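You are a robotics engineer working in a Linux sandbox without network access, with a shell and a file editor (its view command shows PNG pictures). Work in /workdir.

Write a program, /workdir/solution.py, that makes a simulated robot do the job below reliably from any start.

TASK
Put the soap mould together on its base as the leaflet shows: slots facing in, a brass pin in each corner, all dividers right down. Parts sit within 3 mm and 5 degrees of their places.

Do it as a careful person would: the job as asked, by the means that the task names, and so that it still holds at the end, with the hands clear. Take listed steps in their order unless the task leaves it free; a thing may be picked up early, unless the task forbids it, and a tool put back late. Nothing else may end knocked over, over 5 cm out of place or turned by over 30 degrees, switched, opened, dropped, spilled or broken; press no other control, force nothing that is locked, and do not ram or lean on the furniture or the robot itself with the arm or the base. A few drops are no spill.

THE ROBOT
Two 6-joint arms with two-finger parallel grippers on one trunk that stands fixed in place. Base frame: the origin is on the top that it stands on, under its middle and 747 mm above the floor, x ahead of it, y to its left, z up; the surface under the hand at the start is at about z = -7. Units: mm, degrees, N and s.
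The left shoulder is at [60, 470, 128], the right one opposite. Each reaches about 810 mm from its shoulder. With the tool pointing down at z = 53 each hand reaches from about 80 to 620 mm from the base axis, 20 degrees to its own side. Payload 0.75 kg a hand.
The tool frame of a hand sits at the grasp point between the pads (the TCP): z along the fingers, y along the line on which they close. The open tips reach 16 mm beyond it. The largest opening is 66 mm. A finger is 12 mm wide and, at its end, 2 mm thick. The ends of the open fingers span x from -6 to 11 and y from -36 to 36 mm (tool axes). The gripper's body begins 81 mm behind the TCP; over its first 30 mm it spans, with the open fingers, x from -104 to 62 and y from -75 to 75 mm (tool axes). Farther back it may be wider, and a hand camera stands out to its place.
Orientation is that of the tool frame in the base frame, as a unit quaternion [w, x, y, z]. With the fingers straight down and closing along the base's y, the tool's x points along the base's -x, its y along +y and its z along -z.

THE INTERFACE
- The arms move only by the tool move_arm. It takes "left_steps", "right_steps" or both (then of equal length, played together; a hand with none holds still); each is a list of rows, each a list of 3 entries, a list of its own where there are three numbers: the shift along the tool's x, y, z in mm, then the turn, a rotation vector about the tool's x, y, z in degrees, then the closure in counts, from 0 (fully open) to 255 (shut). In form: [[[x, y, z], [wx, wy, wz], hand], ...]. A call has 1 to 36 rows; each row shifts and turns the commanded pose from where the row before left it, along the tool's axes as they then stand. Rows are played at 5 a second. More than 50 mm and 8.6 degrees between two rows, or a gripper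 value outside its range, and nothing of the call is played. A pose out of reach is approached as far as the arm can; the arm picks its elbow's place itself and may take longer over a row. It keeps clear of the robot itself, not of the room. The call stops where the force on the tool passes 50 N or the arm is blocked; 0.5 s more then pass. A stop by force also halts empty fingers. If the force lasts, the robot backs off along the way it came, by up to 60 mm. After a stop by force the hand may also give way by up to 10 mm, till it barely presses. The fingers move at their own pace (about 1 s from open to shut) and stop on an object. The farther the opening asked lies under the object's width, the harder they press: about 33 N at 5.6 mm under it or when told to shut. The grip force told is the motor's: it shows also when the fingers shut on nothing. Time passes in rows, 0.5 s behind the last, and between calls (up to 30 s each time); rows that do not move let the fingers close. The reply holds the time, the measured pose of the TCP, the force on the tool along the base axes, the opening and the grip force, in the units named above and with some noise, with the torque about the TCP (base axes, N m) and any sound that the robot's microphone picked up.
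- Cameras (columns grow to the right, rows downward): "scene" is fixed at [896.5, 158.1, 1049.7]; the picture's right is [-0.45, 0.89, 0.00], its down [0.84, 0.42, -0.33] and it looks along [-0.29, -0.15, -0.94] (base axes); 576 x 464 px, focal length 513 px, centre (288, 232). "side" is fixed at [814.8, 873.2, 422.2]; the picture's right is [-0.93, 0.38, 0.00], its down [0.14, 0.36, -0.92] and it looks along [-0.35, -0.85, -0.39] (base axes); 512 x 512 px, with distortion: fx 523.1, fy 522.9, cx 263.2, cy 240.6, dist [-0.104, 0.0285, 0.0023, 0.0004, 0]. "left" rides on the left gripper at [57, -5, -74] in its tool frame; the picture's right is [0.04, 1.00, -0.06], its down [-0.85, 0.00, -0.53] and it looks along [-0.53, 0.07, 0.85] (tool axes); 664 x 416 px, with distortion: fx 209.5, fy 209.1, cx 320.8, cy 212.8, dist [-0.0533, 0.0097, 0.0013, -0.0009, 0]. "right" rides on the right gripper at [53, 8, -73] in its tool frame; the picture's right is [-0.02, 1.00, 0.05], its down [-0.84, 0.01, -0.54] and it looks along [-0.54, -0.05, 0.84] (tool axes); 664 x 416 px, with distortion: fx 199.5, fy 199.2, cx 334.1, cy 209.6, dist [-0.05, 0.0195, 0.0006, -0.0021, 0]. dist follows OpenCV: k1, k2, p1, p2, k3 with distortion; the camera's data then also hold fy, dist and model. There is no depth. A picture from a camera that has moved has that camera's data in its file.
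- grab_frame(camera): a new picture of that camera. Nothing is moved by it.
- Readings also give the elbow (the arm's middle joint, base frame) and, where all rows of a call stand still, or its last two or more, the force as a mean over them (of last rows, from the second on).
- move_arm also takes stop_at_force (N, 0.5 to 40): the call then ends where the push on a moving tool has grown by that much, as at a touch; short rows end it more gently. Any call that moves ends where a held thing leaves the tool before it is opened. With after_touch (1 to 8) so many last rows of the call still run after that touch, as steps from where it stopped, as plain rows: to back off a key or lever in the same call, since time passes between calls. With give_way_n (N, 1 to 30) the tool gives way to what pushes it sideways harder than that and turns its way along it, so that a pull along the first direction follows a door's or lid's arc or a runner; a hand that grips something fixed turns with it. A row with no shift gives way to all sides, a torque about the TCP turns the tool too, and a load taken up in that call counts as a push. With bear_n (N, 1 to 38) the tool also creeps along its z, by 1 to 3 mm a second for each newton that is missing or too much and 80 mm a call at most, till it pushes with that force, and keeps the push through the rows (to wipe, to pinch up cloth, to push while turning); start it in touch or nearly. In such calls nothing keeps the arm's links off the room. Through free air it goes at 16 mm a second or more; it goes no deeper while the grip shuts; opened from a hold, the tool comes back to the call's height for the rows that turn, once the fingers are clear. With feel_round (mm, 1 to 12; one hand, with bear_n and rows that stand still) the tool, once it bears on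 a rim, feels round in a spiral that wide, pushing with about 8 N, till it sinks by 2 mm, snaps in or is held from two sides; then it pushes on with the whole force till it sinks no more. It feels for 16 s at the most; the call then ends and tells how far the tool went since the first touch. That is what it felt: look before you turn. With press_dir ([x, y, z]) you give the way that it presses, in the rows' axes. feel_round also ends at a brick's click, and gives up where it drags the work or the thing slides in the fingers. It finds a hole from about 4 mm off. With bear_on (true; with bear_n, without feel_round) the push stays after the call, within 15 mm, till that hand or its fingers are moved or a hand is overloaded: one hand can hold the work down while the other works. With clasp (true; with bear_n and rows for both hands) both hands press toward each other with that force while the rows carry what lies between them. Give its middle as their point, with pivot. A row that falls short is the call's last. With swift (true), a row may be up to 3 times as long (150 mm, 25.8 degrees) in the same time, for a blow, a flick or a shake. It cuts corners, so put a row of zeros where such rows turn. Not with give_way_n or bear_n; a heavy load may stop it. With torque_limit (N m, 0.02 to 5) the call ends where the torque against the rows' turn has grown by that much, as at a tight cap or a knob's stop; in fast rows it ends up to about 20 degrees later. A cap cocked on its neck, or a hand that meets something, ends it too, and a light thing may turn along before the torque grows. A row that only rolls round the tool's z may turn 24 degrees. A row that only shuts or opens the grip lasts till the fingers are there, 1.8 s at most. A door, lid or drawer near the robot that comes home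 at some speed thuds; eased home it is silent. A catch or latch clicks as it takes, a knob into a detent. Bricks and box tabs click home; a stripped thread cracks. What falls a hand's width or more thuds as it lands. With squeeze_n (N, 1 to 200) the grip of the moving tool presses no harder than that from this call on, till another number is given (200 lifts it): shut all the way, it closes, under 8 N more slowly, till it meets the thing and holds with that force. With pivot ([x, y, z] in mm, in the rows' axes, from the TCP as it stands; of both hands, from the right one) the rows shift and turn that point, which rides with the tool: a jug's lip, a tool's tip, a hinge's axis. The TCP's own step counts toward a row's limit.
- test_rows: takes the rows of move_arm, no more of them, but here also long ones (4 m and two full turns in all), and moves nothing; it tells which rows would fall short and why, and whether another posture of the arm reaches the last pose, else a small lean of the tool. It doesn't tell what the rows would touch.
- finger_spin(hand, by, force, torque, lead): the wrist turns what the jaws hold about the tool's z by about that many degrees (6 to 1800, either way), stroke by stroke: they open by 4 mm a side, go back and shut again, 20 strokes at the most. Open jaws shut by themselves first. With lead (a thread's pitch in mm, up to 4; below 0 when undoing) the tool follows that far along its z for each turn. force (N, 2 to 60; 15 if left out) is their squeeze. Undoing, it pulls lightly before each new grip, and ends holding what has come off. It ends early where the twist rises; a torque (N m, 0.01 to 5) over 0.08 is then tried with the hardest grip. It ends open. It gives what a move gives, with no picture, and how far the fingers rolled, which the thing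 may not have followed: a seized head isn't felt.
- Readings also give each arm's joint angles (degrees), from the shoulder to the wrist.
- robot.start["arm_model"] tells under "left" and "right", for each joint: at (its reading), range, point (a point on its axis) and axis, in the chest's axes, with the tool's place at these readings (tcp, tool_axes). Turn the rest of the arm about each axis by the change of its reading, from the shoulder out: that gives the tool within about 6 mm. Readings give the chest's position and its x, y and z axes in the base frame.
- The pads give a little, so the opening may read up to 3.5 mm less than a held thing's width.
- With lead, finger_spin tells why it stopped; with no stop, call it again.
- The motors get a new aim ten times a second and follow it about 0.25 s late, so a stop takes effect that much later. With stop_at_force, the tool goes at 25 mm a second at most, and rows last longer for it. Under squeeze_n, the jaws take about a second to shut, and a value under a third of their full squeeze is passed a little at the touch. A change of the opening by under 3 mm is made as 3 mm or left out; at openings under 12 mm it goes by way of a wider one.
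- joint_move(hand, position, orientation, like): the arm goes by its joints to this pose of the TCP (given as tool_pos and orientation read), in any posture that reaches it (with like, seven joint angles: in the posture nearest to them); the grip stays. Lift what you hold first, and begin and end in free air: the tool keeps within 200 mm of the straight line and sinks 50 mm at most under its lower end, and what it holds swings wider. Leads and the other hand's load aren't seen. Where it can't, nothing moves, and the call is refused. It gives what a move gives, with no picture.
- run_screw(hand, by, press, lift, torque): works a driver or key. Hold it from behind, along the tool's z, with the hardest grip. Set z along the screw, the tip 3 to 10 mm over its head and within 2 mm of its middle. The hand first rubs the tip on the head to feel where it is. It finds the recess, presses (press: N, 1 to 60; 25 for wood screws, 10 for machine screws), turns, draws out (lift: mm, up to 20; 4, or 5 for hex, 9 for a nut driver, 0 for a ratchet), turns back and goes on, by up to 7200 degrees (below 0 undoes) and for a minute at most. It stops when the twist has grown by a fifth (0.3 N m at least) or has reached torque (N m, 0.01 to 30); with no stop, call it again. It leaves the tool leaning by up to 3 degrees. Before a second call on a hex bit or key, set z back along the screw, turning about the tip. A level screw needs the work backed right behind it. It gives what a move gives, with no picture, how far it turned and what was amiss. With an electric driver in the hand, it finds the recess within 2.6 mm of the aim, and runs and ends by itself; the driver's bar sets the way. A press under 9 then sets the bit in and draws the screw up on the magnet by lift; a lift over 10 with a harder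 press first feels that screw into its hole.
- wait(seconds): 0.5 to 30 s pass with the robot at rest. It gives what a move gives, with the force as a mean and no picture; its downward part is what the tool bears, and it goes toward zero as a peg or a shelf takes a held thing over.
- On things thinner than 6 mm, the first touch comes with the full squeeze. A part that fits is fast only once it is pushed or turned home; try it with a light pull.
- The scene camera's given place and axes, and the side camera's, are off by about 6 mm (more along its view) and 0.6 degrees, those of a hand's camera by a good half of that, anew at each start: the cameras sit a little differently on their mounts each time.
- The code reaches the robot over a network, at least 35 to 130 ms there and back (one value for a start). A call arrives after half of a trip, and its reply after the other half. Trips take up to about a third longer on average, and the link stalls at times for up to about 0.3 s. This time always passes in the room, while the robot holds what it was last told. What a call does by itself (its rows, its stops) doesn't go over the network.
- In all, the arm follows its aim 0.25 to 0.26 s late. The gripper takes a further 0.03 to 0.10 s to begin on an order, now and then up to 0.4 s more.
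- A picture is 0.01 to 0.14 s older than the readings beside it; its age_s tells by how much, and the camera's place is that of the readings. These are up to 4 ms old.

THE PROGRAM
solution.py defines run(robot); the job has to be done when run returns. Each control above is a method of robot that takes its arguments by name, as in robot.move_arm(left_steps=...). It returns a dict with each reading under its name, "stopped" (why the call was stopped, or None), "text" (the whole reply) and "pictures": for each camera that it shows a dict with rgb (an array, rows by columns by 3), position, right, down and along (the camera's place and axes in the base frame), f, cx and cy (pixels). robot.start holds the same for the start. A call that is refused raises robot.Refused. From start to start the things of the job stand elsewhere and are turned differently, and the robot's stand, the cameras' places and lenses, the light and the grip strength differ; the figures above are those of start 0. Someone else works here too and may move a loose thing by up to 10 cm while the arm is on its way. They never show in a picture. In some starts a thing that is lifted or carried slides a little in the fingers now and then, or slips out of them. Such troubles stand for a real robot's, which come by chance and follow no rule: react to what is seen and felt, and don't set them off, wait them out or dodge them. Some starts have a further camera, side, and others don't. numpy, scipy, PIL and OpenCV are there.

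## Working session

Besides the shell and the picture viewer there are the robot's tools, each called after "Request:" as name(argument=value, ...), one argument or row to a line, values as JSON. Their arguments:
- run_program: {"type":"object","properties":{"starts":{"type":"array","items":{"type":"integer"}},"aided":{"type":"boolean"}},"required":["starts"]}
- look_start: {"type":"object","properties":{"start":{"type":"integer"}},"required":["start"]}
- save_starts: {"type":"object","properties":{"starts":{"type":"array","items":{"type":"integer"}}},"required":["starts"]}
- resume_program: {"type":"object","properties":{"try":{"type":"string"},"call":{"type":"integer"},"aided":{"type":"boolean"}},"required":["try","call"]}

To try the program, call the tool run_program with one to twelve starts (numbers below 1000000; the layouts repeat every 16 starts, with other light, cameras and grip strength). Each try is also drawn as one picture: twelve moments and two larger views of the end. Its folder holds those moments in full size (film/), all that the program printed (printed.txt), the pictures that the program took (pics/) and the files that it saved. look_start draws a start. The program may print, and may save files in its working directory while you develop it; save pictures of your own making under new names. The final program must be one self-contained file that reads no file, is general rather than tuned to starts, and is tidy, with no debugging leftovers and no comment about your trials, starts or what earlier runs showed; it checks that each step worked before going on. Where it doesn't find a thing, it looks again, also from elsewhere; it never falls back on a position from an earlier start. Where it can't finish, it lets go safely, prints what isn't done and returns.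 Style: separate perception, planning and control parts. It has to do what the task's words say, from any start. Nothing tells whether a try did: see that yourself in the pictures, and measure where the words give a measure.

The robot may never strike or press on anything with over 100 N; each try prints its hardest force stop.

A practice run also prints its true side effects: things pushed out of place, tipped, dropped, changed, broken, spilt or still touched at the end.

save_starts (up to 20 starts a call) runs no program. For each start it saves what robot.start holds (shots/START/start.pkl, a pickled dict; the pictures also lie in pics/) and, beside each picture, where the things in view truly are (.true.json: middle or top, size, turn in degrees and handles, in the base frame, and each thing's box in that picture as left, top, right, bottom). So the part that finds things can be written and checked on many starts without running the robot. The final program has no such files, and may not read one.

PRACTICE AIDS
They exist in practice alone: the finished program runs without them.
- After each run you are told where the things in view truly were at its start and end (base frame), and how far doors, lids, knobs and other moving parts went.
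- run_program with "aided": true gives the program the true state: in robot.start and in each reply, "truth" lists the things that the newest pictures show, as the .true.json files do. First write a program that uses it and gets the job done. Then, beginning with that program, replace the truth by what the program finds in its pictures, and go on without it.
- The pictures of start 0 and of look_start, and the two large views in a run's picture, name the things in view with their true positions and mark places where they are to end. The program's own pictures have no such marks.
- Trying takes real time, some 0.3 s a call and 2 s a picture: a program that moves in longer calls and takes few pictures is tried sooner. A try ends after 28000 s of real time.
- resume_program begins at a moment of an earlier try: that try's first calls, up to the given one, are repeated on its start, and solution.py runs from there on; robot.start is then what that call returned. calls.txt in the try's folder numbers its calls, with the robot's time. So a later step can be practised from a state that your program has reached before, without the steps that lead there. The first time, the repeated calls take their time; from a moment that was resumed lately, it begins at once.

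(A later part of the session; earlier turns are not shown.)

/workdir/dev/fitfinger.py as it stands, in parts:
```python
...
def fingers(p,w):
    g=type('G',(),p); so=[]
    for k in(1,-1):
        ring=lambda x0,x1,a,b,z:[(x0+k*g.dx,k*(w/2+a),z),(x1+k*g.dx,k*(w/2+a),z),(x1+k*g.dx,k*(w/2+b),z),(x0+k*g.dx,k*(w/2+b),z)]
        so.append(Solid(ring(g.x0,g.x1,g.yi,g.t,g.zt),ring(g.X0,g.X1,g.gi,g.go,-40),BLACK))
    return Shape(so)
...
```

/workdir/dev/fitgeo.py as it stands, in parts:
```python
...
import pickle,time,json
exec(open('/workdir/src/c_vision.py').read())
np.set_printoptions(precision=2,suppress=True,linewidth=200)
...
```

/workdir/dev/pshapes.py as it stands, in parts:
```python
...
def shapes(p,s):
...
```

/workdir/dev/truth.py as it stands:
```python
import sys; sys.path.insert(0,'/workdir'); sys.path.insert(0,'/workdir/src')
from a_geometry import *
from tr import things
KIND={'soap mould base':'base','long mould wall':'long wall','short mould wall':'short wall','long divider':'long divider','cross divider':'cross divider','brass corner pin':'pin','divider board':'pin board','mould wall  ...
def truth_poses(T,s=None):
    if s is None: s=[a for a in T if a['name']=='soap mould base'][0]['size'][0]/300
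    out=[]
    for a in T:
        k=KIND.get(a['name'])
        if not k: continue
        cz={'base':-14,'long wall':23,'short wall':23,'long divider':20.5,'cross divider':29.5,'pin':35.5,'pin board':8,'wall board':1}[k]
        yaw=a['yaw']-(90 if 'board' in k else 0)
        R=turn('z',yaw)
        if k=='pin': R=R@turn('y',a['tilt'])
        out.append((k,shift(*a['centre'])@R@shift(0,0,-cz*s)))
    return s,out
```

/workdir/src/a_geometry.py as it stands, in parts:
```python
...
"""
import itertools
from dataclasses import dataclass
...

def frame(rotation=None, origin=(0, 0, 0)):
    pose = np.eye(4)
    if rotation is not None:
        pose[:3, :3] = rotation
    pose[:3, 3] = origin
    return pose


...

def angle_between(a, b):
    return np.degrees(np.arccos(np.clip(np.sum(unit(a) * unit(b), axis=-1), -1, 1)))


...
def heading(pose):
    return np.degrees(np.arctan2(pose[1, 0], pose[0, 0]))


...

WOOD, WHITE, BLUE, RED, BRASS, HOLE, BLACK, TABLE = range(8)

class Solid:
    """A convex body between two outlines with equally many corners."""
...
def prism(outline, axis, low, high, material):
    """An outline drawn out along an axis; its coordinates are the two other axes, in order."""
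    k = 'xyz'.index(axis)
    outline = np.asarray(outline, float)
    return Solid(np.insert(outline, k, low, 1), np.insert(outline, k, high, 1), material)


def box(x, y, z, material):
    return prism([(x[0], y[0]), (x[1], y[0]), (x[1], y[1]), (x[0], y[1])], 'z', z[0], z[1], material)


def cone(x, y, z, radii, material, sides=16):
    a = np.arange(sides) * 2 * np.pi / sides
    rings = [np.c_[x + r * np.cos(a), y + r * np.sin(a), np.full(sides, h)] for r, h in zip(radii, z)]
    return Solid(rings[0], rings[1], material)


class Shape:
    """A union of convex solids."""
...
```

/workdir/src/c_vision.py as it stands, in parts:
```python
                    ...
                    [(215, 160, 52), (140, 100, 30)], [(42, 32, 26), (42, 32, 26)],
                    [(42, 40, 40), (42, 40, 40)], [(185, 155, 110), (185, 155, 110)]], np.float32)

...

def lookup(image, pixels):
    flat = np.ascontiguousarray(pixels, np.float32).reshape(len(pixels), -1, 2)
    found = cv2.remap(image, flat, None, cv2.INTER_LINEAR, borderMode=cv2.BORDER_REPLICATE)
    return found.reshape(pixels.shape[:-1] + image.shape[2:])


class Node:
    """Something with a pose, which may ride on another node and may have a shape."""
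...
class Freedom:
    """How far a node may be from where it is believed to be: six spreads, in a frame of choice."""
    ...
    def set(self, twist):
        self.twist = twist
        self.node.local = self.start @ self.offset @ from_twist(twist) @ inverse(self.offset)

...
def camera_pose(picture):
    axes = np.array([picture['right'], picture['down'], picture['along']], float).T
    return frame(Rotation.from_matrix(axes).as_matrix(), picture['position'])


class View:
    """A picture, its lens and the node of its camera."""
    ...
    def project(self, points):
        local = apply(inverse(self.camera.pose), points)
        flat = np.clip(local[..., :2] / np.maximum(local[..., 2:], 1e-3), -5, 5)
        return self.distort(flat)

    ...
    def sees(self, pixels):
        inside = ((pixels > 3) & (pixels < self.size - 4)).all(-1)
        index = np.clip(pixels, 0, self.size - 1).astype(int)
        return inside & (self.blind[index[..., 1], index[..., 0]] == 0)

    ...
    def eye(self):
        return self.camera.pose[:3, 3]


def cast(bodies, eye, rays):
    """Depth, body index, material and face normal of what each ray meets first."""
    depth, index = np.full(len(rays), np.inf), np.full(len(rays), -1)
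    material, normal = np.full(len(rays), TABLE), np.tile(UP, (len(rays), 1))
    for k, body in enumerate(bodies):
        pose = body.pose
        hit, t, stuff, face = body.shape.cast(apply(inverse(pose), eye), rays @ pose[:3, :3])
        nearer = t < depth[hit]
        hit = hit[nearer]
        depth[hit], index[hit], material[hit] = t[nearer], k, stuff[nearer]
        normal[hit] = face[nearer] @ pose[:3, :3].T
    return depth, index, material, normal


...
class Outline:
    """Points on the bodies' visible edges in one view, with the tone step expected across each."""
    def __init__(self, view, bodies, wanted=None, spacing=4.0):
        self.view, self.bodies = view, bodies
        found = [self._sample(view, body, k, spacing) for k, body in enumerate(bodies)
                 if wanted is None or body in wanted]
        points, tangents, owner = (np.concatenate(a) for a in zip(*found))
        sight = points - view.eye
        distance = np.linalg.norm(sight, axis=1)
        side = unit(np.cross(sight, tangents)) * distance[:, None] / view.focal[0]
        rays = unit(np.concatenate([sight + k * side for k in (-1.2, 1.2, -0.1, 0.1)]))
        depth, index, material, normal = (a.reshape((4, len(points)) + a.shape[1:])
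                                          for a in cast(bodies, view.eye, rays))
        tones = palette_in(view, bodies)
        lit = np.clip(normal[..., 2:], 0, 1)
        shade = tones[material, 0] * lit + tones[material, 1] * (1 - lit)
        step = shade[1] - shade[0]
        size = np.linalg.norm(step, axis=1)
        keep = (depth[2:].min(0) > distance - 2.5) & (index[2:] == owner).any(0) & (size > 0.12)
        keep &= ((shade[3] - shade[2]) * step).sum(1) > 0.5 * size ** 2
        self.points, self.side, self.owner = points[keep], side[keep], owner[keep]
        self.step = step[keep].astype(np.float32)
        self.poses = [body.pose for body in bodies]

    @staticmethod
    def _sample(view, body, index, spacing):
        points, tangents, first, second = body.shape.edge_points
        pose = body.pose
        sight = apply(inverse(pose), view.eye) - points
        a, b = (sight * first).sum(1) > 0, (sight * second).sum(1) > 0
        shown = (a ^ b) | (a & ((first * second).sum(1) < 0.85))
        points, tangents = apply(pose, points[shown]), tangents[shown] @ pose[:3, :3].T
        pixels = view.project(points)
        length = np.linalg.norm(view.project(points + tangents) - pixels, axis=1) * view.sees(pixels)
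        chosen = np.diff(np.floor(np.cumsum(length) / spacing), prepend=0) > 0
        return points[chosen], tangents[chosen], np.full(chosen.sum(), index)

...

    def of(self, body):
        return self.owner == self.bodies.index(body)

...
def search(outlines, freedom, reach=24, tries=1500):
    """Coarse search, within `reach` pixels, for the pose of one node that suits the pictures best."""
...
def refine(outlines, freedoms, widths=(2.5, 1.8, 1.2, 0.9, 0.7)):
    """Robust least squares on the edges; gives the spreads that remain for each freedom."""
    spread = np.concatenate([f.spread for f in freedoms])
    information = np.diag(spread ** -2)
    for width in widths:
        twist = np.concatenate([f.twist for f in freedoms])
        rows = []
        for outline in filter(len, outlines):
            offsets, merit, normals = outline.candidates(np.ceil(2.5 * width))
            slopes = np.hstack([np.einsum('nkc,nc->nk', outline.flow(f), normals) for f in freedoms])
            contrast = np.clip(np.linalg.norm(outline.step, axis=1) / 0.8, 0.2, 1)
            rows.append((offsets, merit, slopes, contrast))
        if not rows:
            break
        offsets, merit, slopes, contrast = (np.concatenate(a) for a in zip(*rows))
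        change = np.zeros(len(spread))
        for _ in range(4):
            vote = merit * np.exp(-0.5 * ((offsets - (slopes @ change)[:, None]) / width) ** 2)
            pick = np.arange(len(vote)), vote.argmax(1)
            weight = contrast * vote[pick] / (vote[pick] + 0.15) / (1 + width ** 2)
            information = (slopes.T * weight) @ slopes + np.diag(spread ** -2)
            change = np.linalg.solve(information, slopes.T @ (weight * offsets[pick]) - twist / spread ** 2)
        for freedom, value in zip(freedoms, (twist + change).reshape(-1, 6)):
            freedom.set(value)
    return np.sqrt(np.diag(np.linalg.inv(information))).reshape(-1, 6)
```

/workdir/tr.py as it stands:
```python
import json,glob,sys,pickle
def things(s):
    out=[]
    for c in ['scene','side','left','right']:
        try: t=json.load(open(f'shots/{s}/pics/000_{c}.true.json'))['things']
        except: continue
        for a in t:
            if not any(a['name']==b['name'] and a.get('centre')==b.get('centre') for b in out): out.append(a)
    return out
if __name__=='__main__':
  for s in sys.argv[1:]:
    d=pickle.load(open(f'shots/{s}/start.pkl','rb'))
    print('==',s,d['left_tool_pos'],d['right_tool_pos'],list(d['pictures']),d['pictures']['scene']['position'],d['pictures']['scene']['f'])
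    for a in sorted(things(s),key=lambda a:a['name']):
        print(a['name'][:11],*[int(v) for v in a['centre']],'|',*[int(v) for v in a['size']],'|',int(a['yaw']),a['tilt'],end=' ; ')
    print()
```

View /workdir/v/m2.png

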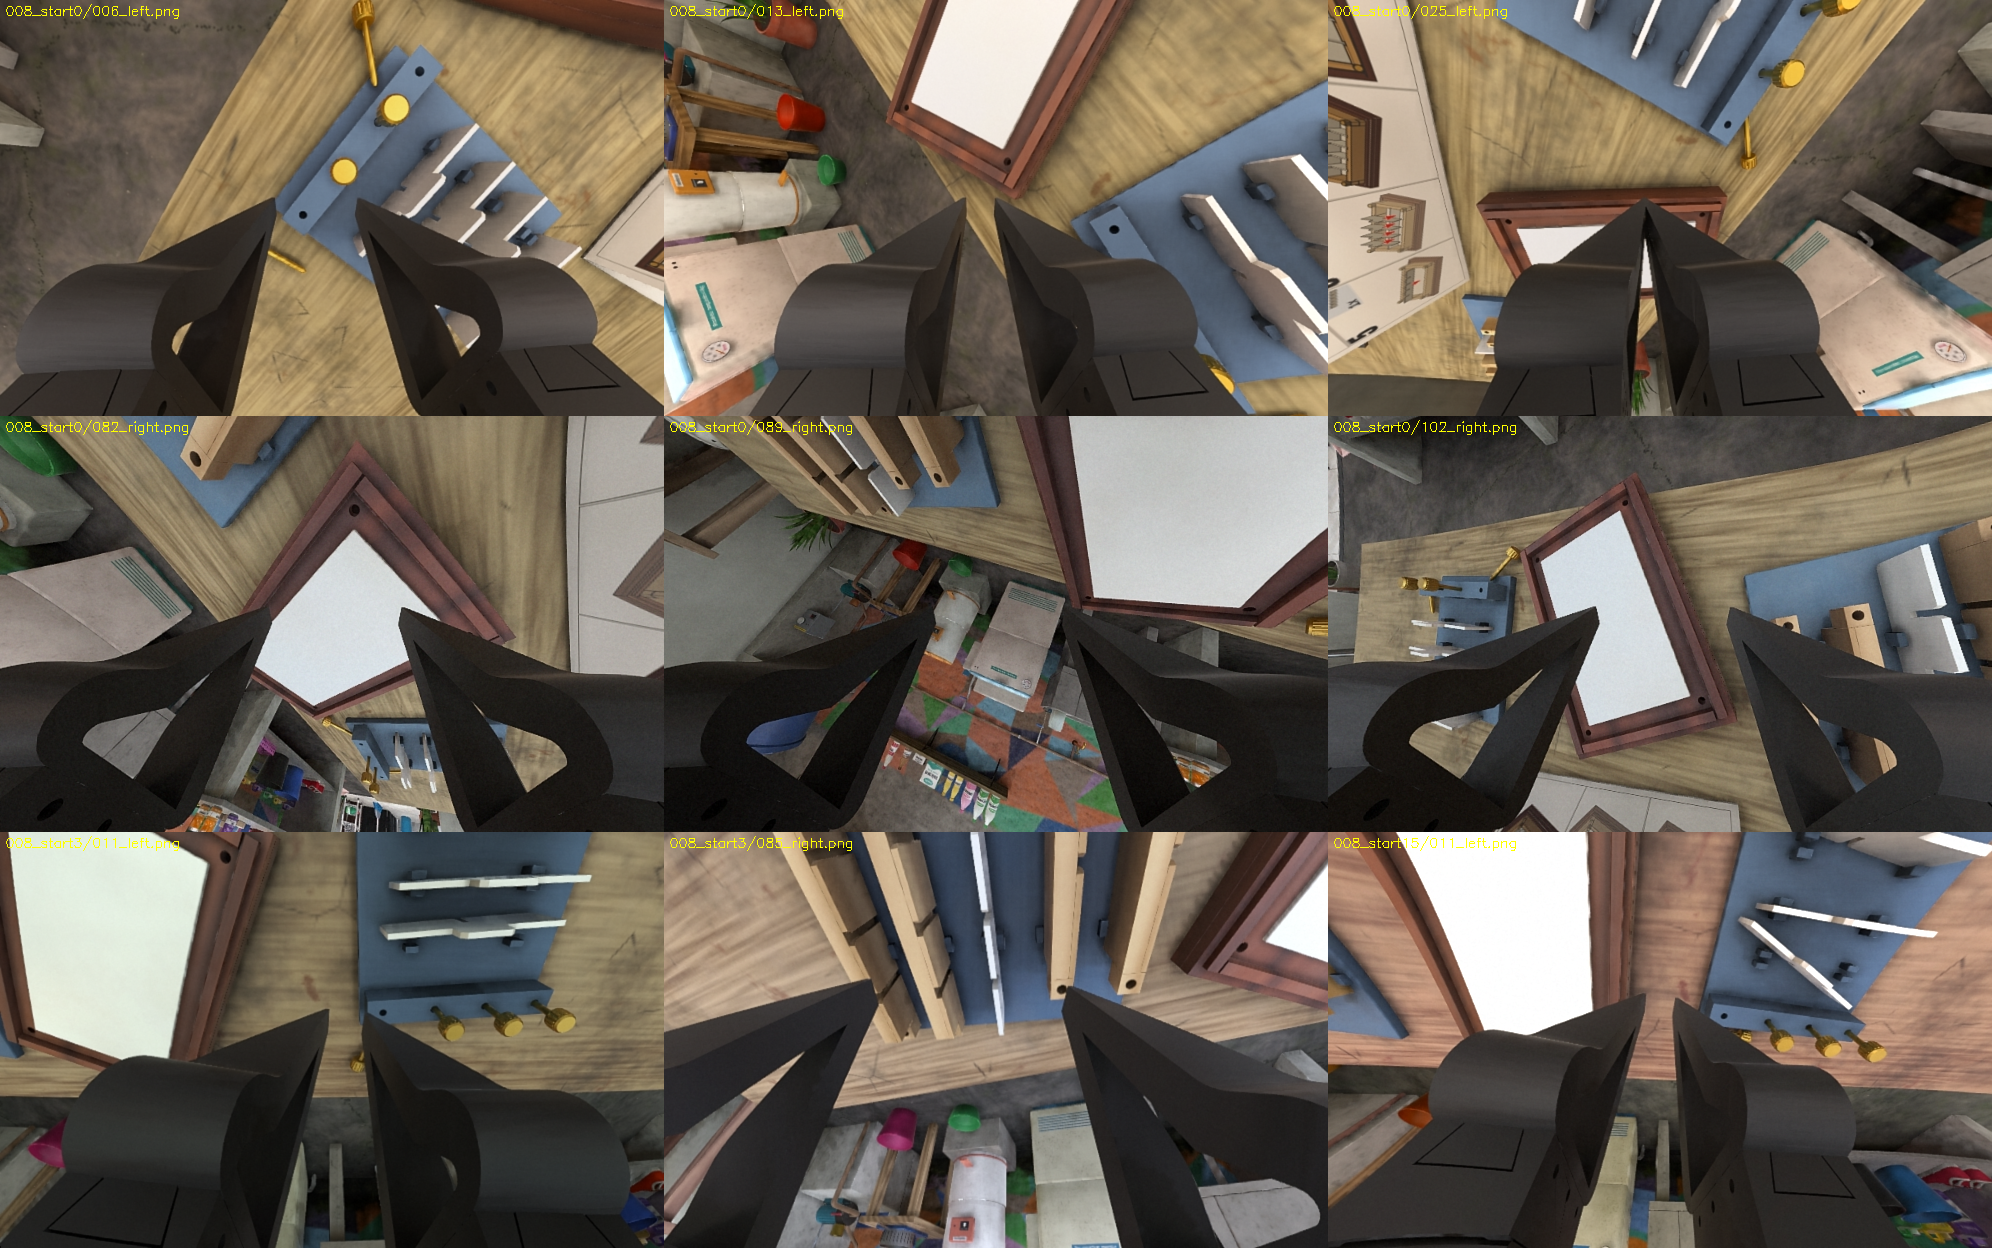

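```bash
cd /workdir && python - <<'E'
import re
s=open('src/a_geometry.py').read()
a=s.index('def frame('); b=s.index('def angle_between')
s=s[:a]+'''def frame(rotation, origin=(0, 0, 0)):
    """A pose as a 4 x 4 matrix. Like most helpers here, it also takes whole arrays of them."""
    pose = np.zeros(np.broadcast_shapes(np.shape(rotation)[:-2], np.shape(origin)[:-1]) + (4, 4))
    pose[..., :3, :3], pose[..., :3, 3], pose[..., 3, 3] = rotation, origin, 1
    return pose


def move(vector):
    return frame(np.eye(3), vector)


def shift(x=0.0, y=0.0, z=0.0):
    return move(np.stack(np.broadcast_arrays(x, y, z), -1))


def turn(axis, degrees):
    """A rotation about the x, y or z axis."""
    i, j = {'x': (1, 2), 'y': (2, 0), 'z': (0, 1)}[axis]
    c, s = np.cos(np.radians(degrees)), np.sin(np.radians(degrees))
    pose = np.tile(np.eye(4), c.shape + (1, 1))
    pose[..., i, i], pose[..., i, j], pose[..., j, i], pose[..., j, j] = c, -s, s, c
    return pose


def inverse(pose):
    return np.linalg.inv(pose)


def apply(pose, points):
    points = np.asarray(points, float)
    origin = pose[..., :3, 3] if points.ndim == 1 else pose[..., None, :3, 3]
    return points @ np.swapaxes(pose[..., :3, :3], -1, -2) + origin


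def from_twist(twist):
    twist = np.array(twist, float)
    return frame(Rotation.from_rotvec(twist[..., 3:], degrees=True).as_matrix(), twist[..., :3])


def to_twist(pose):
    return np.concatenate([pose[..., :3, 3], Rotation.from_matrix(pose[..., :3, :3]).as_rotvec(degrees=True)], -1)


def between(start, end, shares):
    """Poses on the straight way from one pose to another."""
    return start @ from_twist(np.multiply.outer(shares, to_twist(inverse(start) @ end)))


def combinations(*values):
    """One flat array for each list of values, together running through all their combinations."""
    return [a.ravel() for a in np.meshgrid(*values, indexing='ij')]


def length(v):
    return np.linalg.norm(v, axis=-1)


'''+s[b:]
s=s.replace("np.arctan2(pose[1, 0], pose[0, 0])","np.arctan2(pose[..., 1, 0], pose[..., 0, 0])")
s=s.replace("WOOD, WHITE, BLUE, RED, BRASS, HOLE, BLACK, TABLE = range(8)","WOOD, WHITE, BLUE, RED, BRASS, HOLE, BLACK, PAPER, TABLE = range(9)")
open('src/a_geometry.py','w').write(s)
s=open('src/c_vision.py').read()
s=s.replace("""[(42, 40, 40), (42, 40, 40)], [(185, 155, 110), (185, 155, 110)]], np.float32)""","""[(42, 40, 40), (42, 40, 40)], [(175, 165, 152), (165, 155, 142)],
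                    [(185, 155, 110), (185, 155, 110)]], np.float32)""")
s=s.replace("""gives the spreads that remain for each freedom.""","""gives the covariance that remains.""").replace("    return np.sqrt(np.diag(np.linalg.inv(information))).reshape(-1, 6)","    return np.linalg.inv(information)")
s=s.replace("""        length = np.linalg.norm(view.project(points + tangents) - pixels, axis=1) * view.sees(pixels)
        chosen = np.diff(np.floor(np.cumsum(length) / spacing), prepend=0) > 0""","""        run = length(view.project(points + tangents) - pixels) * view.sees(pixels)
        chosen = np.diff(np.floor(np.cumsum(run) / spacing), prepend=0) > 0""")
open('src/c_vision.py','w').write(s)
E
cat > src/b_models.py <<'E'

# ======================================================================================================
# Models: the mould's parts at their nominal size, the hand and the arm
# ======================================================================================================

BASE, WALL_BOARD, PIN_BOARD, LEAFLET = 'base', 'wall board', 'pin board', 'leaflet'
LONG_WALL, SHORT_WALL, PIN = 'long wall', 'short wall', 'pin'
LONG_DIVIDER, CROSS_DIVIDER = 'long divider', 'cross divider'
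WALLS, DIVIDERS = (LONG_WALL, SHORT_WALL), (LONG_DIVIDER, CROSS_DIVIDER)

# A part's frame lies under its middle, x along it and z up; a wall's slots face +y.
# The frames of the base and the boards lie on the face that the walls stand on.
THICKNESS = {BASE: 32.0, WALL_BOARD: 12.0, PIN_BOARD: 12.0, LEAFLET: 0.0}
SLOTS = 45.2 * np.array([-1.5, -0.5, 0.5, 1.5])
WALL_TOP, LUG_TOP, LINER_TOP = 46.0, 22.5, 5.0
PIN_NECK, PIN_TOP, HEAD_RADIUS = 57.3, 71.0, 9.1
HEAD_MIDDLE = (PIN_NECK + PIN_TOP) / 2
LEAFLET_SLOPE = 63.0

# The places of the parts on the base, as x, y, z and heading, in the leaflet's order.
SEATS = {
    LONG_WALL: [(0, -74, 0, 0), (0, 74, 0, 180)],
    SHORT_WALL: [(121, 0, 0, 90), (-121, 0, 0, -90)],
    PIN: [(x, y, WALL_TOP - PIN_NECK, 0) for x in (-121, 121) for y in (-74, 74)],
    LONG_DIVIDER: [(0, 0, LINER_TOP, 0)],
    CROSS_DIVIDER: [(x, 0, LINER_TOP, 90) for x in SLOTS],
}


def hole(x, y, z):
    return cone(x, y, (z - 1, z + 0.05), (3.7, 3.7), HOLE, 12)


def comb(half, slots, y, z, mouth, material):
    """The teeth that remain between upright slots with flared mouths."""
    teeth = []
    for a, b in itertools.pairwise([None, *slots, None]):
        left = [(-half, z[1]), (-half, z[0])] if a is None else [
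            (a + 4.5, z[1]), (a + 2.6, z[1] - mouth), (a + 2.6, z[0])]
        right = [(half, z[0]), (half, z[1])] if b is None else [
            (b - 2.6, z[0]), (b - 2.6, z[1] - mouth), (b - 4.5, z[1])]
        teeth.append(prism(left + right, 'y', *y, material))
    return teeth


def wall_solids(body, end, slots, lug):
    solids = [box((-body, body), (-8, 4), (0, WALL_TOP), WOOD)] + comb(body, slots, (4, 8), (0, WALL_TOP), 6, WOOD)
    for k in (1, -1):
        solids += [box((k * body, k * end), (-8, 8), lug, WOOD), hole(k * (end - 8), 0, lug[1])]
    return solids


def base_solids():
    solids = [box((-150, 150), (-100, 100), (2 - THICKNESS[BASE], 0), RED),
              box((-112.5, 112.5), (-65.5, 65.5), (-1, LINER_TOP), WHITE)]
    for k in (1, -1):
        for axis, foot, half in (('x', 83, 141), ('y', 130, 86)):
            rim = [(k * foot, 0), (k * (foot + 11), 0), (k * (foot + 11), 7.3), (k * (foot + 3), 7.3)]
            solids.append(prism(rim, axis, -half, half, RED))
    return solids + [hole(x, y, 0) for x, y, _, _ in SEATS[PIN]]


def leaflet_solids():
    """An A3 sheet that leans back from its foot edge, which runs along x."""
    depth, height = 297 * np.cos(np.radians(LEAFLET_SLOPE)), 297 * np.sin(np.radians(LEAFLET_SLOPE))
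    return [prism([(a * depth, a * height), (a * depth + 3, a * height), (b * depth + 3, b * height),
                   (b * depth, b * height)], 'x', -210, 210, PAPER)
            for a, b in itertools.pairwise(np.linspace(0, 1, 15))]


def make_shapes(scale):
    tab = [(-20, 40.5), (20, 40.5), (20, 54.5), (16, 58.5), (-16, 58.5), (-20, 54.5)]
    solids = {
        BASE: base_solids(),
        WALL_BOARD: [box((-135, 135), (-115, 115), (-10.5, 0), BLUE)],
        PIN_BOARD: [box((-125, 125), (-95, 95), (-10.5, 0), BLUE), box((82, 108), (-90, 90), (0, 28.5), BLUE)]
        + [hole(95, y, 28.5) for y in (-75, -25, 25, 75)],
        LONG_WALL: wall_solids(112.7, 129, SLOTS, (0, LUG_TOP)),
        SHORT_WALL: wall_solids(65.6, 82, [0], (LUG_TOP + 1, WALL_TOP)),
        PIN: [cone(0, 0, z, radii, BRASS) for z, radii in (
            ((0, 6), (1, 2.8)), ((6, PIN_NECK), (2.8, 2.8)), ((PIN_NECK, 69.4), (HEAD_RADIUS, HEAD_RADIUS)),
            ((69.4, PIN_TOP), (HEAD_RADIUS, 7.5)))],
        LONG_DIVIDER: [box((-116.5, 116.5), (-2, 2), (0, 19.5), WHITE)]
        + comb(116.5, SLOTS, (-2, 2), (19.5, 40.7), 4.3, WHITE),
        CROSS_DIVIDER: [box((k * 2.9, k * 69.4), (-2, 2), (0, 20), WHITE) for k in (1, -1)]
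        + [box((-69.4, 69.4), (-2, 2), (20, 40.5), WHITE), prism(tab, 'y', -2, 2, WHITE)],
    }
    return {LEAFLET: Shape(leaflet_solids())} | {kind: Shape(s, scale) for kind, s in solids.items()}


FULL_OPENING = 66.0
FINGERTIP = 14.5
POINTING_DOWN = turn('y', 180)


def finger_solids(width, sections):
    """Both fingers, from cross-sections: z, the span in x and the span in y beyond the pad."""
    def ring(side, z, x, y):
        return [(x[i], side * (width / 2 + y[j]), z) for i, j in ((0, 0), (1, 0), (1, 1), (0, 1))]
    return [Solid(ring(side, *a), ring(side, *b), BLACK) for side in (1, -1) for a, b in itertools.pairwise(sections)]


def fingertip_shape(width):
    """The straight-edged ends of the fingers."""
    return Shape(finger_solids(width, [(FINGERTIP, (-1.5, 8.3), (-0.5, 0.7)), (-40, (-19.6, 19.6), (4, 23.5))]))


def whole_fingers(width):
    return finger_solids(width, [(FINGERTIP, (-1.5, 8.3), (0, 1.5)), (-22, (-14, 16), (2, 16.5)),
                                 (-36, (-25, 26), (2, 23)), (-50, (-25, 26), (2, 27)), (-81, (-18, 18), (0, 32))])


def palm_solids():
    """The rail, the camera, the bracket across from it and the wrist."""
    rail = [(-20, -75), (20, -75), (33, -40), (33, 40), (20, 75), (-20, 75), (-33, 40), (-33, -40)]
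    return [prism(rail, 'z', -106, -81, BLACK),
            prism([(30, -81), (44, -66), (66, -66), (74, -86), (60, -102), (30, -106)], 'y', -20, 20, BLACK),
            prism([(-30, -88), (-104, -93), (-116, -118), (-70, -148), (-30, -140)], 'y', -23, 23, BLACK),
            cone(0, 0, (-225, -100), (42, 42), BLACK, 8)]


def skin(solids, spacing):
    """Points spread over the faces of convex solids."""
    points = []
    for solid in solids:
        lower, upper = np.split(solid.corners, 2)
        hubs = [np.broadcast_to(ring.mean(0), ring.shape) for ring in (lower, upper)]
        for a, b in itertools.pairwise([hubs[0], lower, upper, hubs[1]]):
            for ring in np.linspace(a, b, int(2 * length(b - a).max() / spacing) + 2):
                points += [np.linspace(p, q, int(2 * length(q - p) / spacing) + 2)
                           for p, q in zip(ring, np.roll(ring, 1, 0))]
    points = np.vstack([solid.corners for solid in solids] + points)
    return points[np.unique(np.floor(points / spacing), axis=0, return_index=True)[1]]


class Linkage:
    """The kinematics of one arm."""

    UPPER_ARM, FOREARM, HAND, CRANK = 305.9, 300.0, 199.7, 11.3

    def __init__(self, shoulder):
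        self.shoulder = np.asarray(shoulder, float)

    def frames(self, joints):
        """The frames behind the six joints; the last is the tool's."""
        q = np.moveaxis(joints, -1, 0)
        links = [move(self.shoulder) @ turn('z', q[0]), turn('y', q[1] + self.CRANK),
                 shift(z=self.UPPER_ARM) @ turn('y', q[2] - self.CRANK), shift(z=self.FOREARM) @ turn('z', q[3]),
                 turn('y', q[4]), turn('z', q[5]) @ shift(z=self.HAND)]
        return list(itertools.accumulate(links, np.matmul))

    def tool(self, joints):
        return self.frames(joints)[-1]

    def jacobian(self, joints):
        """The tool's shift and turn for one degree of each joint."""
        frames = np.array(self.frames(joints))
        axes = frames[np.arange(6), :3, [2, 1, 1, 2, 1, 2]]
        return np.hstack([np.radians(np.cross(axes, frames[-1, :3, 3] - frames[:, :3, 3])), axes]).T

    def wrist(self, tool):
        """Where the wrist is, seen from the shoulder."""
        return tool[..., :3, 3] - self.HAND * tool[..., :3, 2] - self.shoulder

    def joints(self, tool):
        """The joint angles for a tool pose; out of reach, the arm comes out straight."""
        x, y, z = np.moveaxis(self.wrist(tool), -1, 0)
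        a, b = self.UPPER_ARM, self.FOREARM
        swing = np.arctan2(y, x)
        bend = np.arccos(np.clip((x * x + y * y + z * z - a * a - b * b) / (2 * a * b), -1, 1))
        lean = np.arctan2(np.hypot(x, y), z) - np.arctan2(b * np.sin(bend), a + b * np.cos(bend))
        cs, ss, cp, sp = (f(angle)[..., None] for angle in (swing, lean + bend) for f in (np.cos, np.sin))
        outward = cs * tool[..., 0, :3] + ss * tool[..., 1, :3]
        across = cs * tool[..., 1, :3] - ss * tool[..., 0, :3]
        under, along = cp * outward - sp * tool[..., 2, :3], sp * outward + cp * tool[..., 2, :3]
        angles = [swing, lean, bend, np.arctan2(across[..., 2], under[..., 2]),
                  np.arccos(np.clip(along[..., 2], -1, 1)), np.arctan2(along[..., 1], -along[..., 0])]
        return np.degrees(np.stack(angles, -1)) + [0, -self.CRANK, self.CRANK, 0, 0, 0]
E
cat > build.py <<'E'
import glob,sys
# build.py [extra files]: concatenates src/*.py (+ dev add-ons) into solution.py; lib.py always holds the plain program
plain='\n'.join(open(f).read() for f in sorted(glob.glob('/workdir/src/*.py')))
open('/workdir/dev/lib.py','w').write(plain)
open('/workdir/solution.py','w').write('\n'.join([plain]+[open(f).read() for f in sys.argv[1:]]))
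E
python build.py; cat > dev/t_mask.py <<'E'
from lib import *
import pickle
ims=[]
for st,h,i in ((0,'left',0),(0,'left',7),(0,'right',1),(3,'left',2),(3,'right',2),(15,'left',2),(15,'right',3),(15,'right',5),(3,'right',6)):
    e=[e for e in pickle.load(open(f'runs/008_start{st}/log.pkl','rb')) if h in e.get('pics',{})][i]; r=e['r']; p=e['pics'][h]
    T=frame(Rotation.from_quat(np.roll(r[h+'_orientation'],-1)).as_matrix(),r[h+'_tool_pos'])
    tool=Node('t',T,fingertip_shape(r[h+'_width'])); v=View(p,Node('c',camera_pose(p)))
    f=Freedom(v.camera,[2,2,3,.25,.25,.25]); o=Outline(v,[tool]); refine([o],[f],(8,6,4,3,2,1.5))
    im=p['rgb'][...,::-1].copy()
    for so in whole_fingers(r[h+'_width']):
        cv2.polylines(im,[cv2.convexHull(v.project(apply(T,so.corners)).astype(np.int32))],True,(0,255,0))
    ims.append(im)
    L=Linkage([60,470 if h=='left' else -470,128.1]); print(np.round(L.joints(T),1),r[h+'_joint angles'],np.abs(L.tool(L.joints(T))-T).max())
cv2.imwrite('v/a.png',cv2.resize(np.vstack([np.hstack(ims[i:i+3]) for i in (0,3,6)]),None,fx=.75,fy=.75,interpolation=cv2.INTER_AREA))
print(len(skin(palm_solids(),18)),len(skin(whole_fingers(30),10)))
E
python dev/t_mask.py
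```

```text
[  -8.8   17.4   85.4  -11.1   60.9 -135.4] [8.8, 17.5, 0.0, 85.3, 11.2, 60.9, 135.4] 1.1368683772161603e-13
[-36.4  34.2  47.2   0.4  97.2  24.6] [36.4, 34.3, 0.0, 47.1, -0.4, 97.3, -24.7] 5.684341886080802e-14
[ 43.2  32.6  60.1  -6.6  77.3 -28.7] [43.2, 32.6, 0.0, 60.2, -6.7, 77.3, -28.7] 9.947598300641403e-14
[-31.5  26.1  66.4   1.4  88.7 -36.8] [31.5, 26.2, 0.0, 66.3, -1.4, 88.7, 36.8] 1.1368683772161603e-13
[26.9 34.  57.3 -4.4 87.7 38. ] [26.9, 34.1, 0.0, 57.2, -4.4, 87.7, 37.9] 1.1368683772161603e-13
[-31.7  25.8  66.7   1.7  88.7 -37. ] [31.7, 25.9, 0.0, 66.5, -1.7, 88.8, 37.0] 8.526512829121202e-14
[ 45.7  35.8  52.4 -35.6  84.1  71.8] [45.7, 35.9, 0.0, 52.1, -35.6, 84.2, 71.7] 1.1368683772161603e-13
[ 45.1  37.9  50.3  11.   66.3 125. ] [45.1, 38.0, 0.0, 50.2, 11.1, 66.2, 125.0] 1.4210854715202004e-13
[  16.9   -0.4  107.3   19.1   48.5 -149.2] [16.9, -0.3, 0.0, 107.3, 19.0, 48.3, -149.2] 1.1102230246251565e-16
308 286
```

View /workdir/v/a.png

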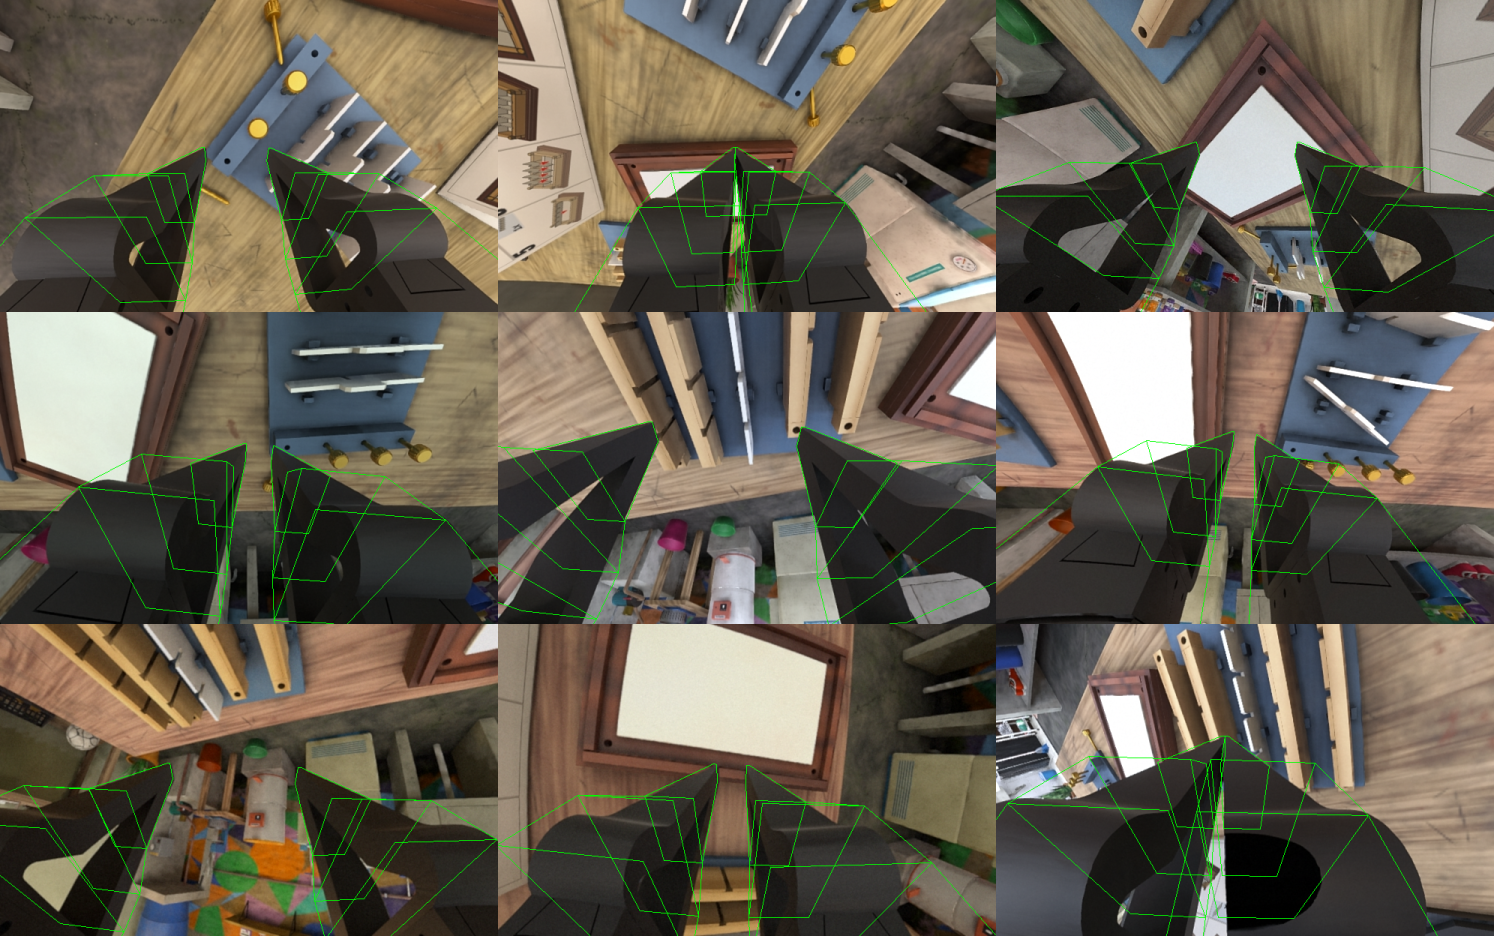

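```bash
cd /workdir && python - <<'E'
s=open('src/c_vision.py').read()
s=s.replace("""        self.points, self.side, self.owner = points[keep], side[keep], owner[keep]
        self.step = step[keep].astype(np.float32)
        self.poses = [body.pose for body in bodies]
""","""        self.points, self.side, self.owner, self.step = points, side, owner, step.astype(np.float32)
        self.poses = [body.pose for body in bodies]
        self.restrict(keep)
""").replace("""    def of(self, body):""","""    def restrict(self, keep):
        self.points, self.side, self.owner, self.step = (
            a[keep] for a in (self.points, self.side, self.owner, self.step))

    def of(self, body):""")
s=s.replace("""def cast(bodies, eye, rays):""","""class HandView(View):
    \"\"\"A picture from a hand's camera, with the state of the arm that took it.\"\"\"

    def __init__(self, picture, arm):
        super().__init__(picture, Node('camera', np.eye(4)))
        self.arm, self.reading, self.width = arm, arm.reading, arm.width
        self.place()

    def place(self):
        \"\"\"Puts the camera where the arm's calibration has it, and masks the fingers.\"\"\"
        tool = self.arm.linkage.tool(self.reading + self.arm.offsets)
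        self.camera.pose = tool @ self.arm.mount
        self.blind[:] = 0
        for solid in whole_fingers(self.width):
            pixels = self.project(apply(tool, solid.corners))
            cv2.fillConvexPoly(self.blind, cv2.convexHull(pixels.round().astype(np.int32)), 1)
        self.blind = cv2.dilate(self.blind, np.ones((7, 7), np.uint8))


def cast(bodies, eye, rays):""")
s=s.replace("""def lookup(image, pixels):
""","""def lookup(image, pixels):
    if not len(pixels):
        return np.zeros(pixels.shape[:-1] + image.shape[2:], image.dtype)
""")
open('src/c_vision.py','w').write(s)
E
cat > src/d_calibration.py <<'E'

# ======================================================================================================
# Perception: calibrating the arms and the cameras on the things themselves
# ======================================================================================================

JOINT_SPREAD = np.array([1.2, 1.2, 1.2, 2.5, 1.5, 2.5])
MOUNT_SPREAD = np.array([2.5, 2.5, 3.5, 0.25, 0.25, 0.25])
FIXED_CAMERA_SPREAD = np.array([5.0, 5.0, 9.0, 0.5, 0.5, 0.5])


def whitening(covariance, floor):
    return np.linalg.cholesky(np.linalg.inv(covariance + np.diag(np.repeat(floor, 3) ** 2))).T


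def mount_from_fingers(arm, views):
    """Where the hand's camera sits, going by the fingertips in its pictures, and how sure that is."""
    camera = Node('camera', arm.given_mount)
    freedom = Freedom(camera, MOUNT_SPREAD)
    bare = [copy.copy(view) for view in views]
    for view in bare:
        view.camera, view.blind = camera, np.zeros_like(view.blind)
    hands = [Node('fingers', np.eye(4), fingertip_shape(view.width)) for view in bare]
    for widths in ((8, 6, 4), (3, 2, 1.5, 1)):
        outlines = [Outline(view, [hand], spacing=3) for view, hand in zip(bare, hands)]
        for outline in outlines:
            outline.restrict(outline.points[:, 2] > -25)
        covariance = refine(outlines, [freedom], widths)
    return freedom.twist, whitening(covariance, (0.4, 0.1))


def sightings(view, world, doubt):
    """The poses of the base and the boards as one camera sees them, each with its weight."""
    bodies = world.bodies
    camera = Freedom(view.camera, np.repeat(doubt, 3))
    search([Outline(view, bodies)], camera, reach=min(36, 10 + 10 * doubt[1]))
    refine([Outline(view, bodies)], [camera], (3, 2, 1.5))
    outline = Outline(view, bodies, spacing=3)
    shown = [body for body in world.stands if outline.of(body).sum() > 50]
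    freedoms = [Freedom(body, np.repeat((8, 3), 3), body.pose) for body in shown]
    found = []
    if shown:
        covariance = refine([outline], freedoms)
        support = outline.support()
        for k, (body, freedom) in enumerate(zip(shown, freedoms)):
            if support[outline.of(body)].mean() > 0.4:
                block = covariance[6 * k:6 * k + 6, 6 * k:6 * k + 6]
                found.append((view, body, inverse(view.camera.pose) @ body.pose, whitening(4 * block, (0.4, 0.1))))
            freedom.set(np.zeros(6))
    return found


class Calibration:
    """The joints' offsets, the cameras' true places, the table's height and the size of the parts."""

    def __init__(self, world, arms, fixed_views, hand_views):
        self.world, self.arms, self.fixed_views, self.hand_views = world, arms, fixed_views, hand_views
        self.given = np.array([arm.given_mount for arm in arms] + [view.camera.pose for view in fixed_views])
        priors = [mount_from_fingers(arm, [view for view in hand_views if view.arm is arm]) for arm in arms]
        priors += [(np.zeros(6), np.diag(1 / FIXED_CAMERA_SPREAD))] * len(fixed_views)
        self.expected, self.trust = (np.array(a) for a in zip(*priors))
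        places = [(*body.pose[:2, 3], heading(body.pose)) for body in world.stands]
        self.values = np.r_[np.zeros(12), self.expected.ravel(), np.ravel(places), world.table, 100 * world.scale]

    def unpack(self, values):
        offsets, cameras, places, (table, percent) = np.split(values, [12, 12 + self.expected.size, -2])
        x, y, yaw = places.reshape(-1, 3).T
        tops = table + np.array([THICKNESS[body.kind] for body in self.world.stands]) * percent / 100
        return offsets.reshape(2, 6), cameras.reshape(-1, 6), shift(x, y, tops) @ turn('z', yaw), table, percent / 100

    def adopt(self):
        offsets, twists, poses, self.world.table, scale = self.unpack(self.values)
        cameras = self.given @ from_twist(twists)
        self.world.resize(scale)
        for body, pose in zip(self.world.stands, poses):
            body.pose = pose
        for arm, offset, mount in zip(self.arms, offsets, cameras):
            arm.calibrate(offset, mount)
        for view, pose in zip(self.fixed_views, cameras[2:]):
            view.camera.pose = pose
        for view in self.hand_views:
            view.place()

    def solve(self, found):
        """Fits all values to the sightings; gives each sighting's misfit."""
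        views, bodies, seen, weights = zip(*found)
        seen, weights = np.array(seen), np.array(weights)
        body_of = [self.world.stands.index(body) for body in bodies]
        camera_of = np.array([(self.arms + self.fixed_views).index(getattr(view, 'arm', view)) for view in views])
        readings = np.array([getattr(view, 'reading', np.zeros(6)) for view in views])

        def residuals(values):
            offsets, twists, poses, _, scale = self.unpack(values)
            cameras = (self.given @ from_twist(twists))[camera_of]
            for k, arm in enumerate(self.arms):
                mine = camera_of == k
                cameras[mine] = arm.linkage.tool(readings[mine] + offsets[k]) @ cameras[mine]
            measured = cameras @ frame(seen[:, :3, :3], seen[:, :3, 3] * scale / self.world.scale)
            misfit = np.einsum('nij,nj->ni', weights, to_twist(inverse(measured) @ poses[body_of]))
            size = (misfit ** 2).sum(1, keepdims=True) / 16 + 1e-9
            return np.vstack([misfit * np.sqrt(np.log1p(size) / size), offsets / JOINT_SPREAD,
                              np.einsum('nij,nj->ni', self.trust, twists - self.expected)]).ravel()

        result = least_squares(residuals, self.values, x_scale='jac', ftol=1e-4, max_nfev=40)
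        self.values = result.x
        return length(result.fun.reshape(-1, 6)[:len(found)])

    def run(self):
        """Calibrates; tells whether enough pictures of each hand agree with the outcome."""
        self.adopt()
        for doubt in ((10, 3), (4, 1), (1.5, 0.4)):
            found = [s for view in self.fixed_views for s in sightings(view, self.world, (2, 0.2))]
            found += [s for view in self.hand_views for s in sightings(view, self.world, doubt)]
            if not found:
                return False
            misfit = self.solve(found)
            self.adopt()
        agreeing = {sighting[0] for sighting, size in zip(found, misfit) if size < 5}
        return all(sum(view.arm is arm and view in agreeing for view in self.hand_views) >= 5 for arm in self.arms)
E
sed -i 's/^import itertools/import copy\nimport itertools/' src/a_geometry.py
cat > src/f_world.py <<'E'

# ======================================================================================================
# Perception: what is where
# ======================================================================================================


class World:
    """All that is known about the things on the table."""

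    def __init__(self):
        self.table, self.scale, self.shapes = 0.0, 1.0, make_shapes(1.0)
        self.bodies = []

    def add(self, kind, pose):
        self.bodies.append(Node(kind, pose, self.shapes[kind]))
        return self.bodies[-1]

    def of_kind(self, *kinds):
        return [body for body in self.bodies if body.kind in kinds]

    @property
    def base(self):
        return self.of_kind(BASE)[0]

    @property
    def stands(self):
        return self.of_kind(BASE, WALL_BOARD, PIN_BOARD)

    def resize(self, scale):
        self.shapes = make_shapes(scale)
        for body in self.bodies:
            body.shape = self.shapes[body.kind]
            if body.parent is not None:
                body.local = frame(body.local[:3, :3], body.local[:3, 3] * scale / self.scale)
        self.scale = scale
E
python build.py; cat > dev/t_cal.py <<'E'
from lib import *
import pickle,time,sys
from truth import truth_poses,things
import kin
np.set_printoptions(precision=2,suppress=True,linewidth=200)
class A:
    def calibrate(s,o,m): s.offsets,s.mount=o,m
for st in (0,3,15):
  L=pickle.load(open(f'runs/008_start{st}/log.pkl','rb'))
  for part in (0,1):
    T=[]
    for e in L:
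        for a in e.get('truth') or []:
            if a['name'] in('soap mould base','divider board','mould wall board') and a['name'] not in [t['name'] for t in T]: T.append(a)
    s,B=truth_poses(T); w=World(); w.resize(s*1.01)
    for k,P in B: w.add(k,shift(6,-7,5)@P)
    w.table=w.base.pose[2,3]-32*w.scale
    arms=[];views=[]
    for h in('left','right'):
        a=A(); a.linkage=Linkage([60,470 if h=='left' else -470,128.1]); a.offsets=np.zeros(6); arms.append(a)
        for e in [e for e in L if h in e.get('pics',{}) and e['tag']=='rnd'][part::2]:
            r=e['r']; Tt=kin.pose(r,h); a.reading=a.linkage.joints(Tt); a.width=r[h+'_width']; a.mount=a.given_mount=inverse(Tt)@camera_pose(e['pics'][h]); views.append(HandView(e['pics'][h],a))
    fv=[View(p,Node('c',shift(6,-7,5)@camera_pose(p))) for p in L[0]['pics'].values()][:1]
    t=time.time(); c=Calibration(w,arms,fv,views); t1=time.time(); c.given[2]=shift(-6,7,-5)@c.given[2]
    so=c.solve
    def solve(f):
        m=so(f); print('   n',len(f),'misfit med',np.median(m).round(1),'bad',(m>5).sum(),end=''); return m
    c.solve=solve; ok=c.run(); o,tw,P,tb,sc=c.unpack(c.values)
    print('\n',st,ok,round(t1-t,1),round(time.time()-t1,1),'table',round(tb,1),'scale',round(sc,4),round(s,4),[ (P[i][:3,3]-B[i][1][:3,3]) for i in range(len(B))]); print(o.ravel(),'\n',tw[:2].ravel(),'\n',c.expected[:2].ravel())
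E
python dev/t_cal.py
```

```text
   n 43 misfit med 1.1 bad 1   n 43 misfit med 1.1 bad 0   n 43 misfit med 1.1 bad 0
 0 True 0.3 6.2 table -7.8 scale 1.0686 1.0733 [array([ 0.23, -3.41, -3.62]), array([-1.15, -3.14, -0.89]), array([ 2.86, -2.42, -1.38])]
[-0.65 -0.07  0.22  0.65 -1.43 -0.62 -0.23  0.38 -0.38 -0.29  0.91 -0.32] 
 [-0.51  1.42  0.73  0.1   0.07 -0.03 -3.07 -2.05  1.28  0.19  0.05 -0.26] 
 [-0.23  2.14  1.1   0.22 -0.09 -0.07 -3.23 -1.2   1.4   0.23  0.12 -0.24]
   n 53 misfit med 1.2 bad 1   n 52 misfit med 1.2 bad 0   n 52 misfit med 1.1 bad 0
 0 True 0.2 6.4 table -6.5 scale 1.069 1.0733 [array([ 0.49, -2.65, -2.36]), array([-1.37, -2.52,  0.36]), array([ 2.89, -2.43, -0.13])]
[-0.68 -0.09  0.09  0.75 -1.31 -0.67 -0.17  0.21 -0.33 -0.33  0.89 -0.25] 
 [-0.79  0.95  0.66 -0.11  0.31 -0.   -3.13 -1.96  1.49  0.03 -0.05 -0.27] 
 [-0.26  1.82  1.89  0.14  0.07 -0.05 -3.48 -1.04  1.72  0.19  0.08 -0.25]
   n 39 misfit med 1.3 bad 2   n 40 misfit med 1.1 bad 0   n 40 misfit med 1.1 bad 0
 3 True 0.3 5.1 table -10.1 scale 0.9408 0.9433 [array([ 2.04,  1.33, -3.16]), array([ 2.14,  1.49, -1.22]), array([ 1.71,  0.58, -1.82])]
[-1.02  0.27 -0.08  2.94 -0.75  2.1  -0.25  0.22 -0.14  0.72 -0.48  2.83] 
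 [-0.45  0.09 -3.03 -0.04  0.01  0.26  1.96 -3.68  8.35 -0.1   0.19 -0.14] 
 [-0.2   0.65 -2.63  0.03 -0.11  0.22  1.8  -3.18  8.52 -0.08  0.34 -0.07]
   n 44 misfit med 1.3 bad 1   n 45 misfit med 1.3 bad 0   n 45 misfit med 1.3 bad 0
 3 True 0.3 5.7 table -11.0 scale 0.9404 0.9433 [array([ 2.09,  2.05, -4.16]), array([ 2.12,  1.39, -2.21]), array([ 2.14,  1.96, -2.82])]
[-0.95  0.44 -0.1   2.83 -0.76  2.21 -0.14  0.34 -0.22  0.65 -0.58  2.93] 
 [-0.87 -0.42 -2.47 -0.09 -0.01  0.18  2.19 -4.22  8.39 -0.11  0.07 -0.16] 
 [-0.39  0.18 -1.65 -0.   -0.12  0.13  1.87 -3.3   8.37 -0.05  0.37 -0.03]
   n 42 misfit med 1.3 bad 2   n 41 misfit med 1.3 bad 0   n 41 misfit med 1.2 bad 0
 15 True 0.3 5.9 table -9.3 scale 1.0302 1.0333 [array([ 1.2 ,  0.82, -1.77]), array([-0.27,  0.57,  0.36]), array([2.98, 1.64, 0.13])]
[ 0.84 -0.07 -0.02 -1.58  0.44  3.47  0.82  0.12 -0.1  -1.53 -1.35 -2.43] 
 [-0.33  1.97 -0.86  0.18  0.09  0.05 -1.93  0.04 -2.89  0.09  0.03  0.02] 
 [ 0.05  2.62 -0.31  0.2  -0.12 -0.03 -1.93  0.55 -2.53  0.12  0.08  0.04]
   n 47 misfit med 1.4 bad 1   n 47 misfit med 1.4 bad 1   n 47 misfit med 1.4 bad 1
 15 True 0.3 6.4 table -10.3 scale 1.0306 1.0333 [array([ 1.52,  1.41, -2.78]), array([ 0.03,  1.49, -0.66]), array([ 3.17,  1.86, -0.9 ])]
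[ 0.92 -0.12  0.11 -1.57  0.42  3.64  0.87  0.15 -0.05 -1.57 -1.41 -2.37] 
 [-0.12  2.09  0.19  0.22  0.12 -0.03 -1.93 -0.12 -3.33  0.2  -0.02  0.14] 
 [ 0.1   2.59  1.27  0.27  0.02 -0.07 -2.24  0.44 -2.86  0.3   0.12  0.19]
```

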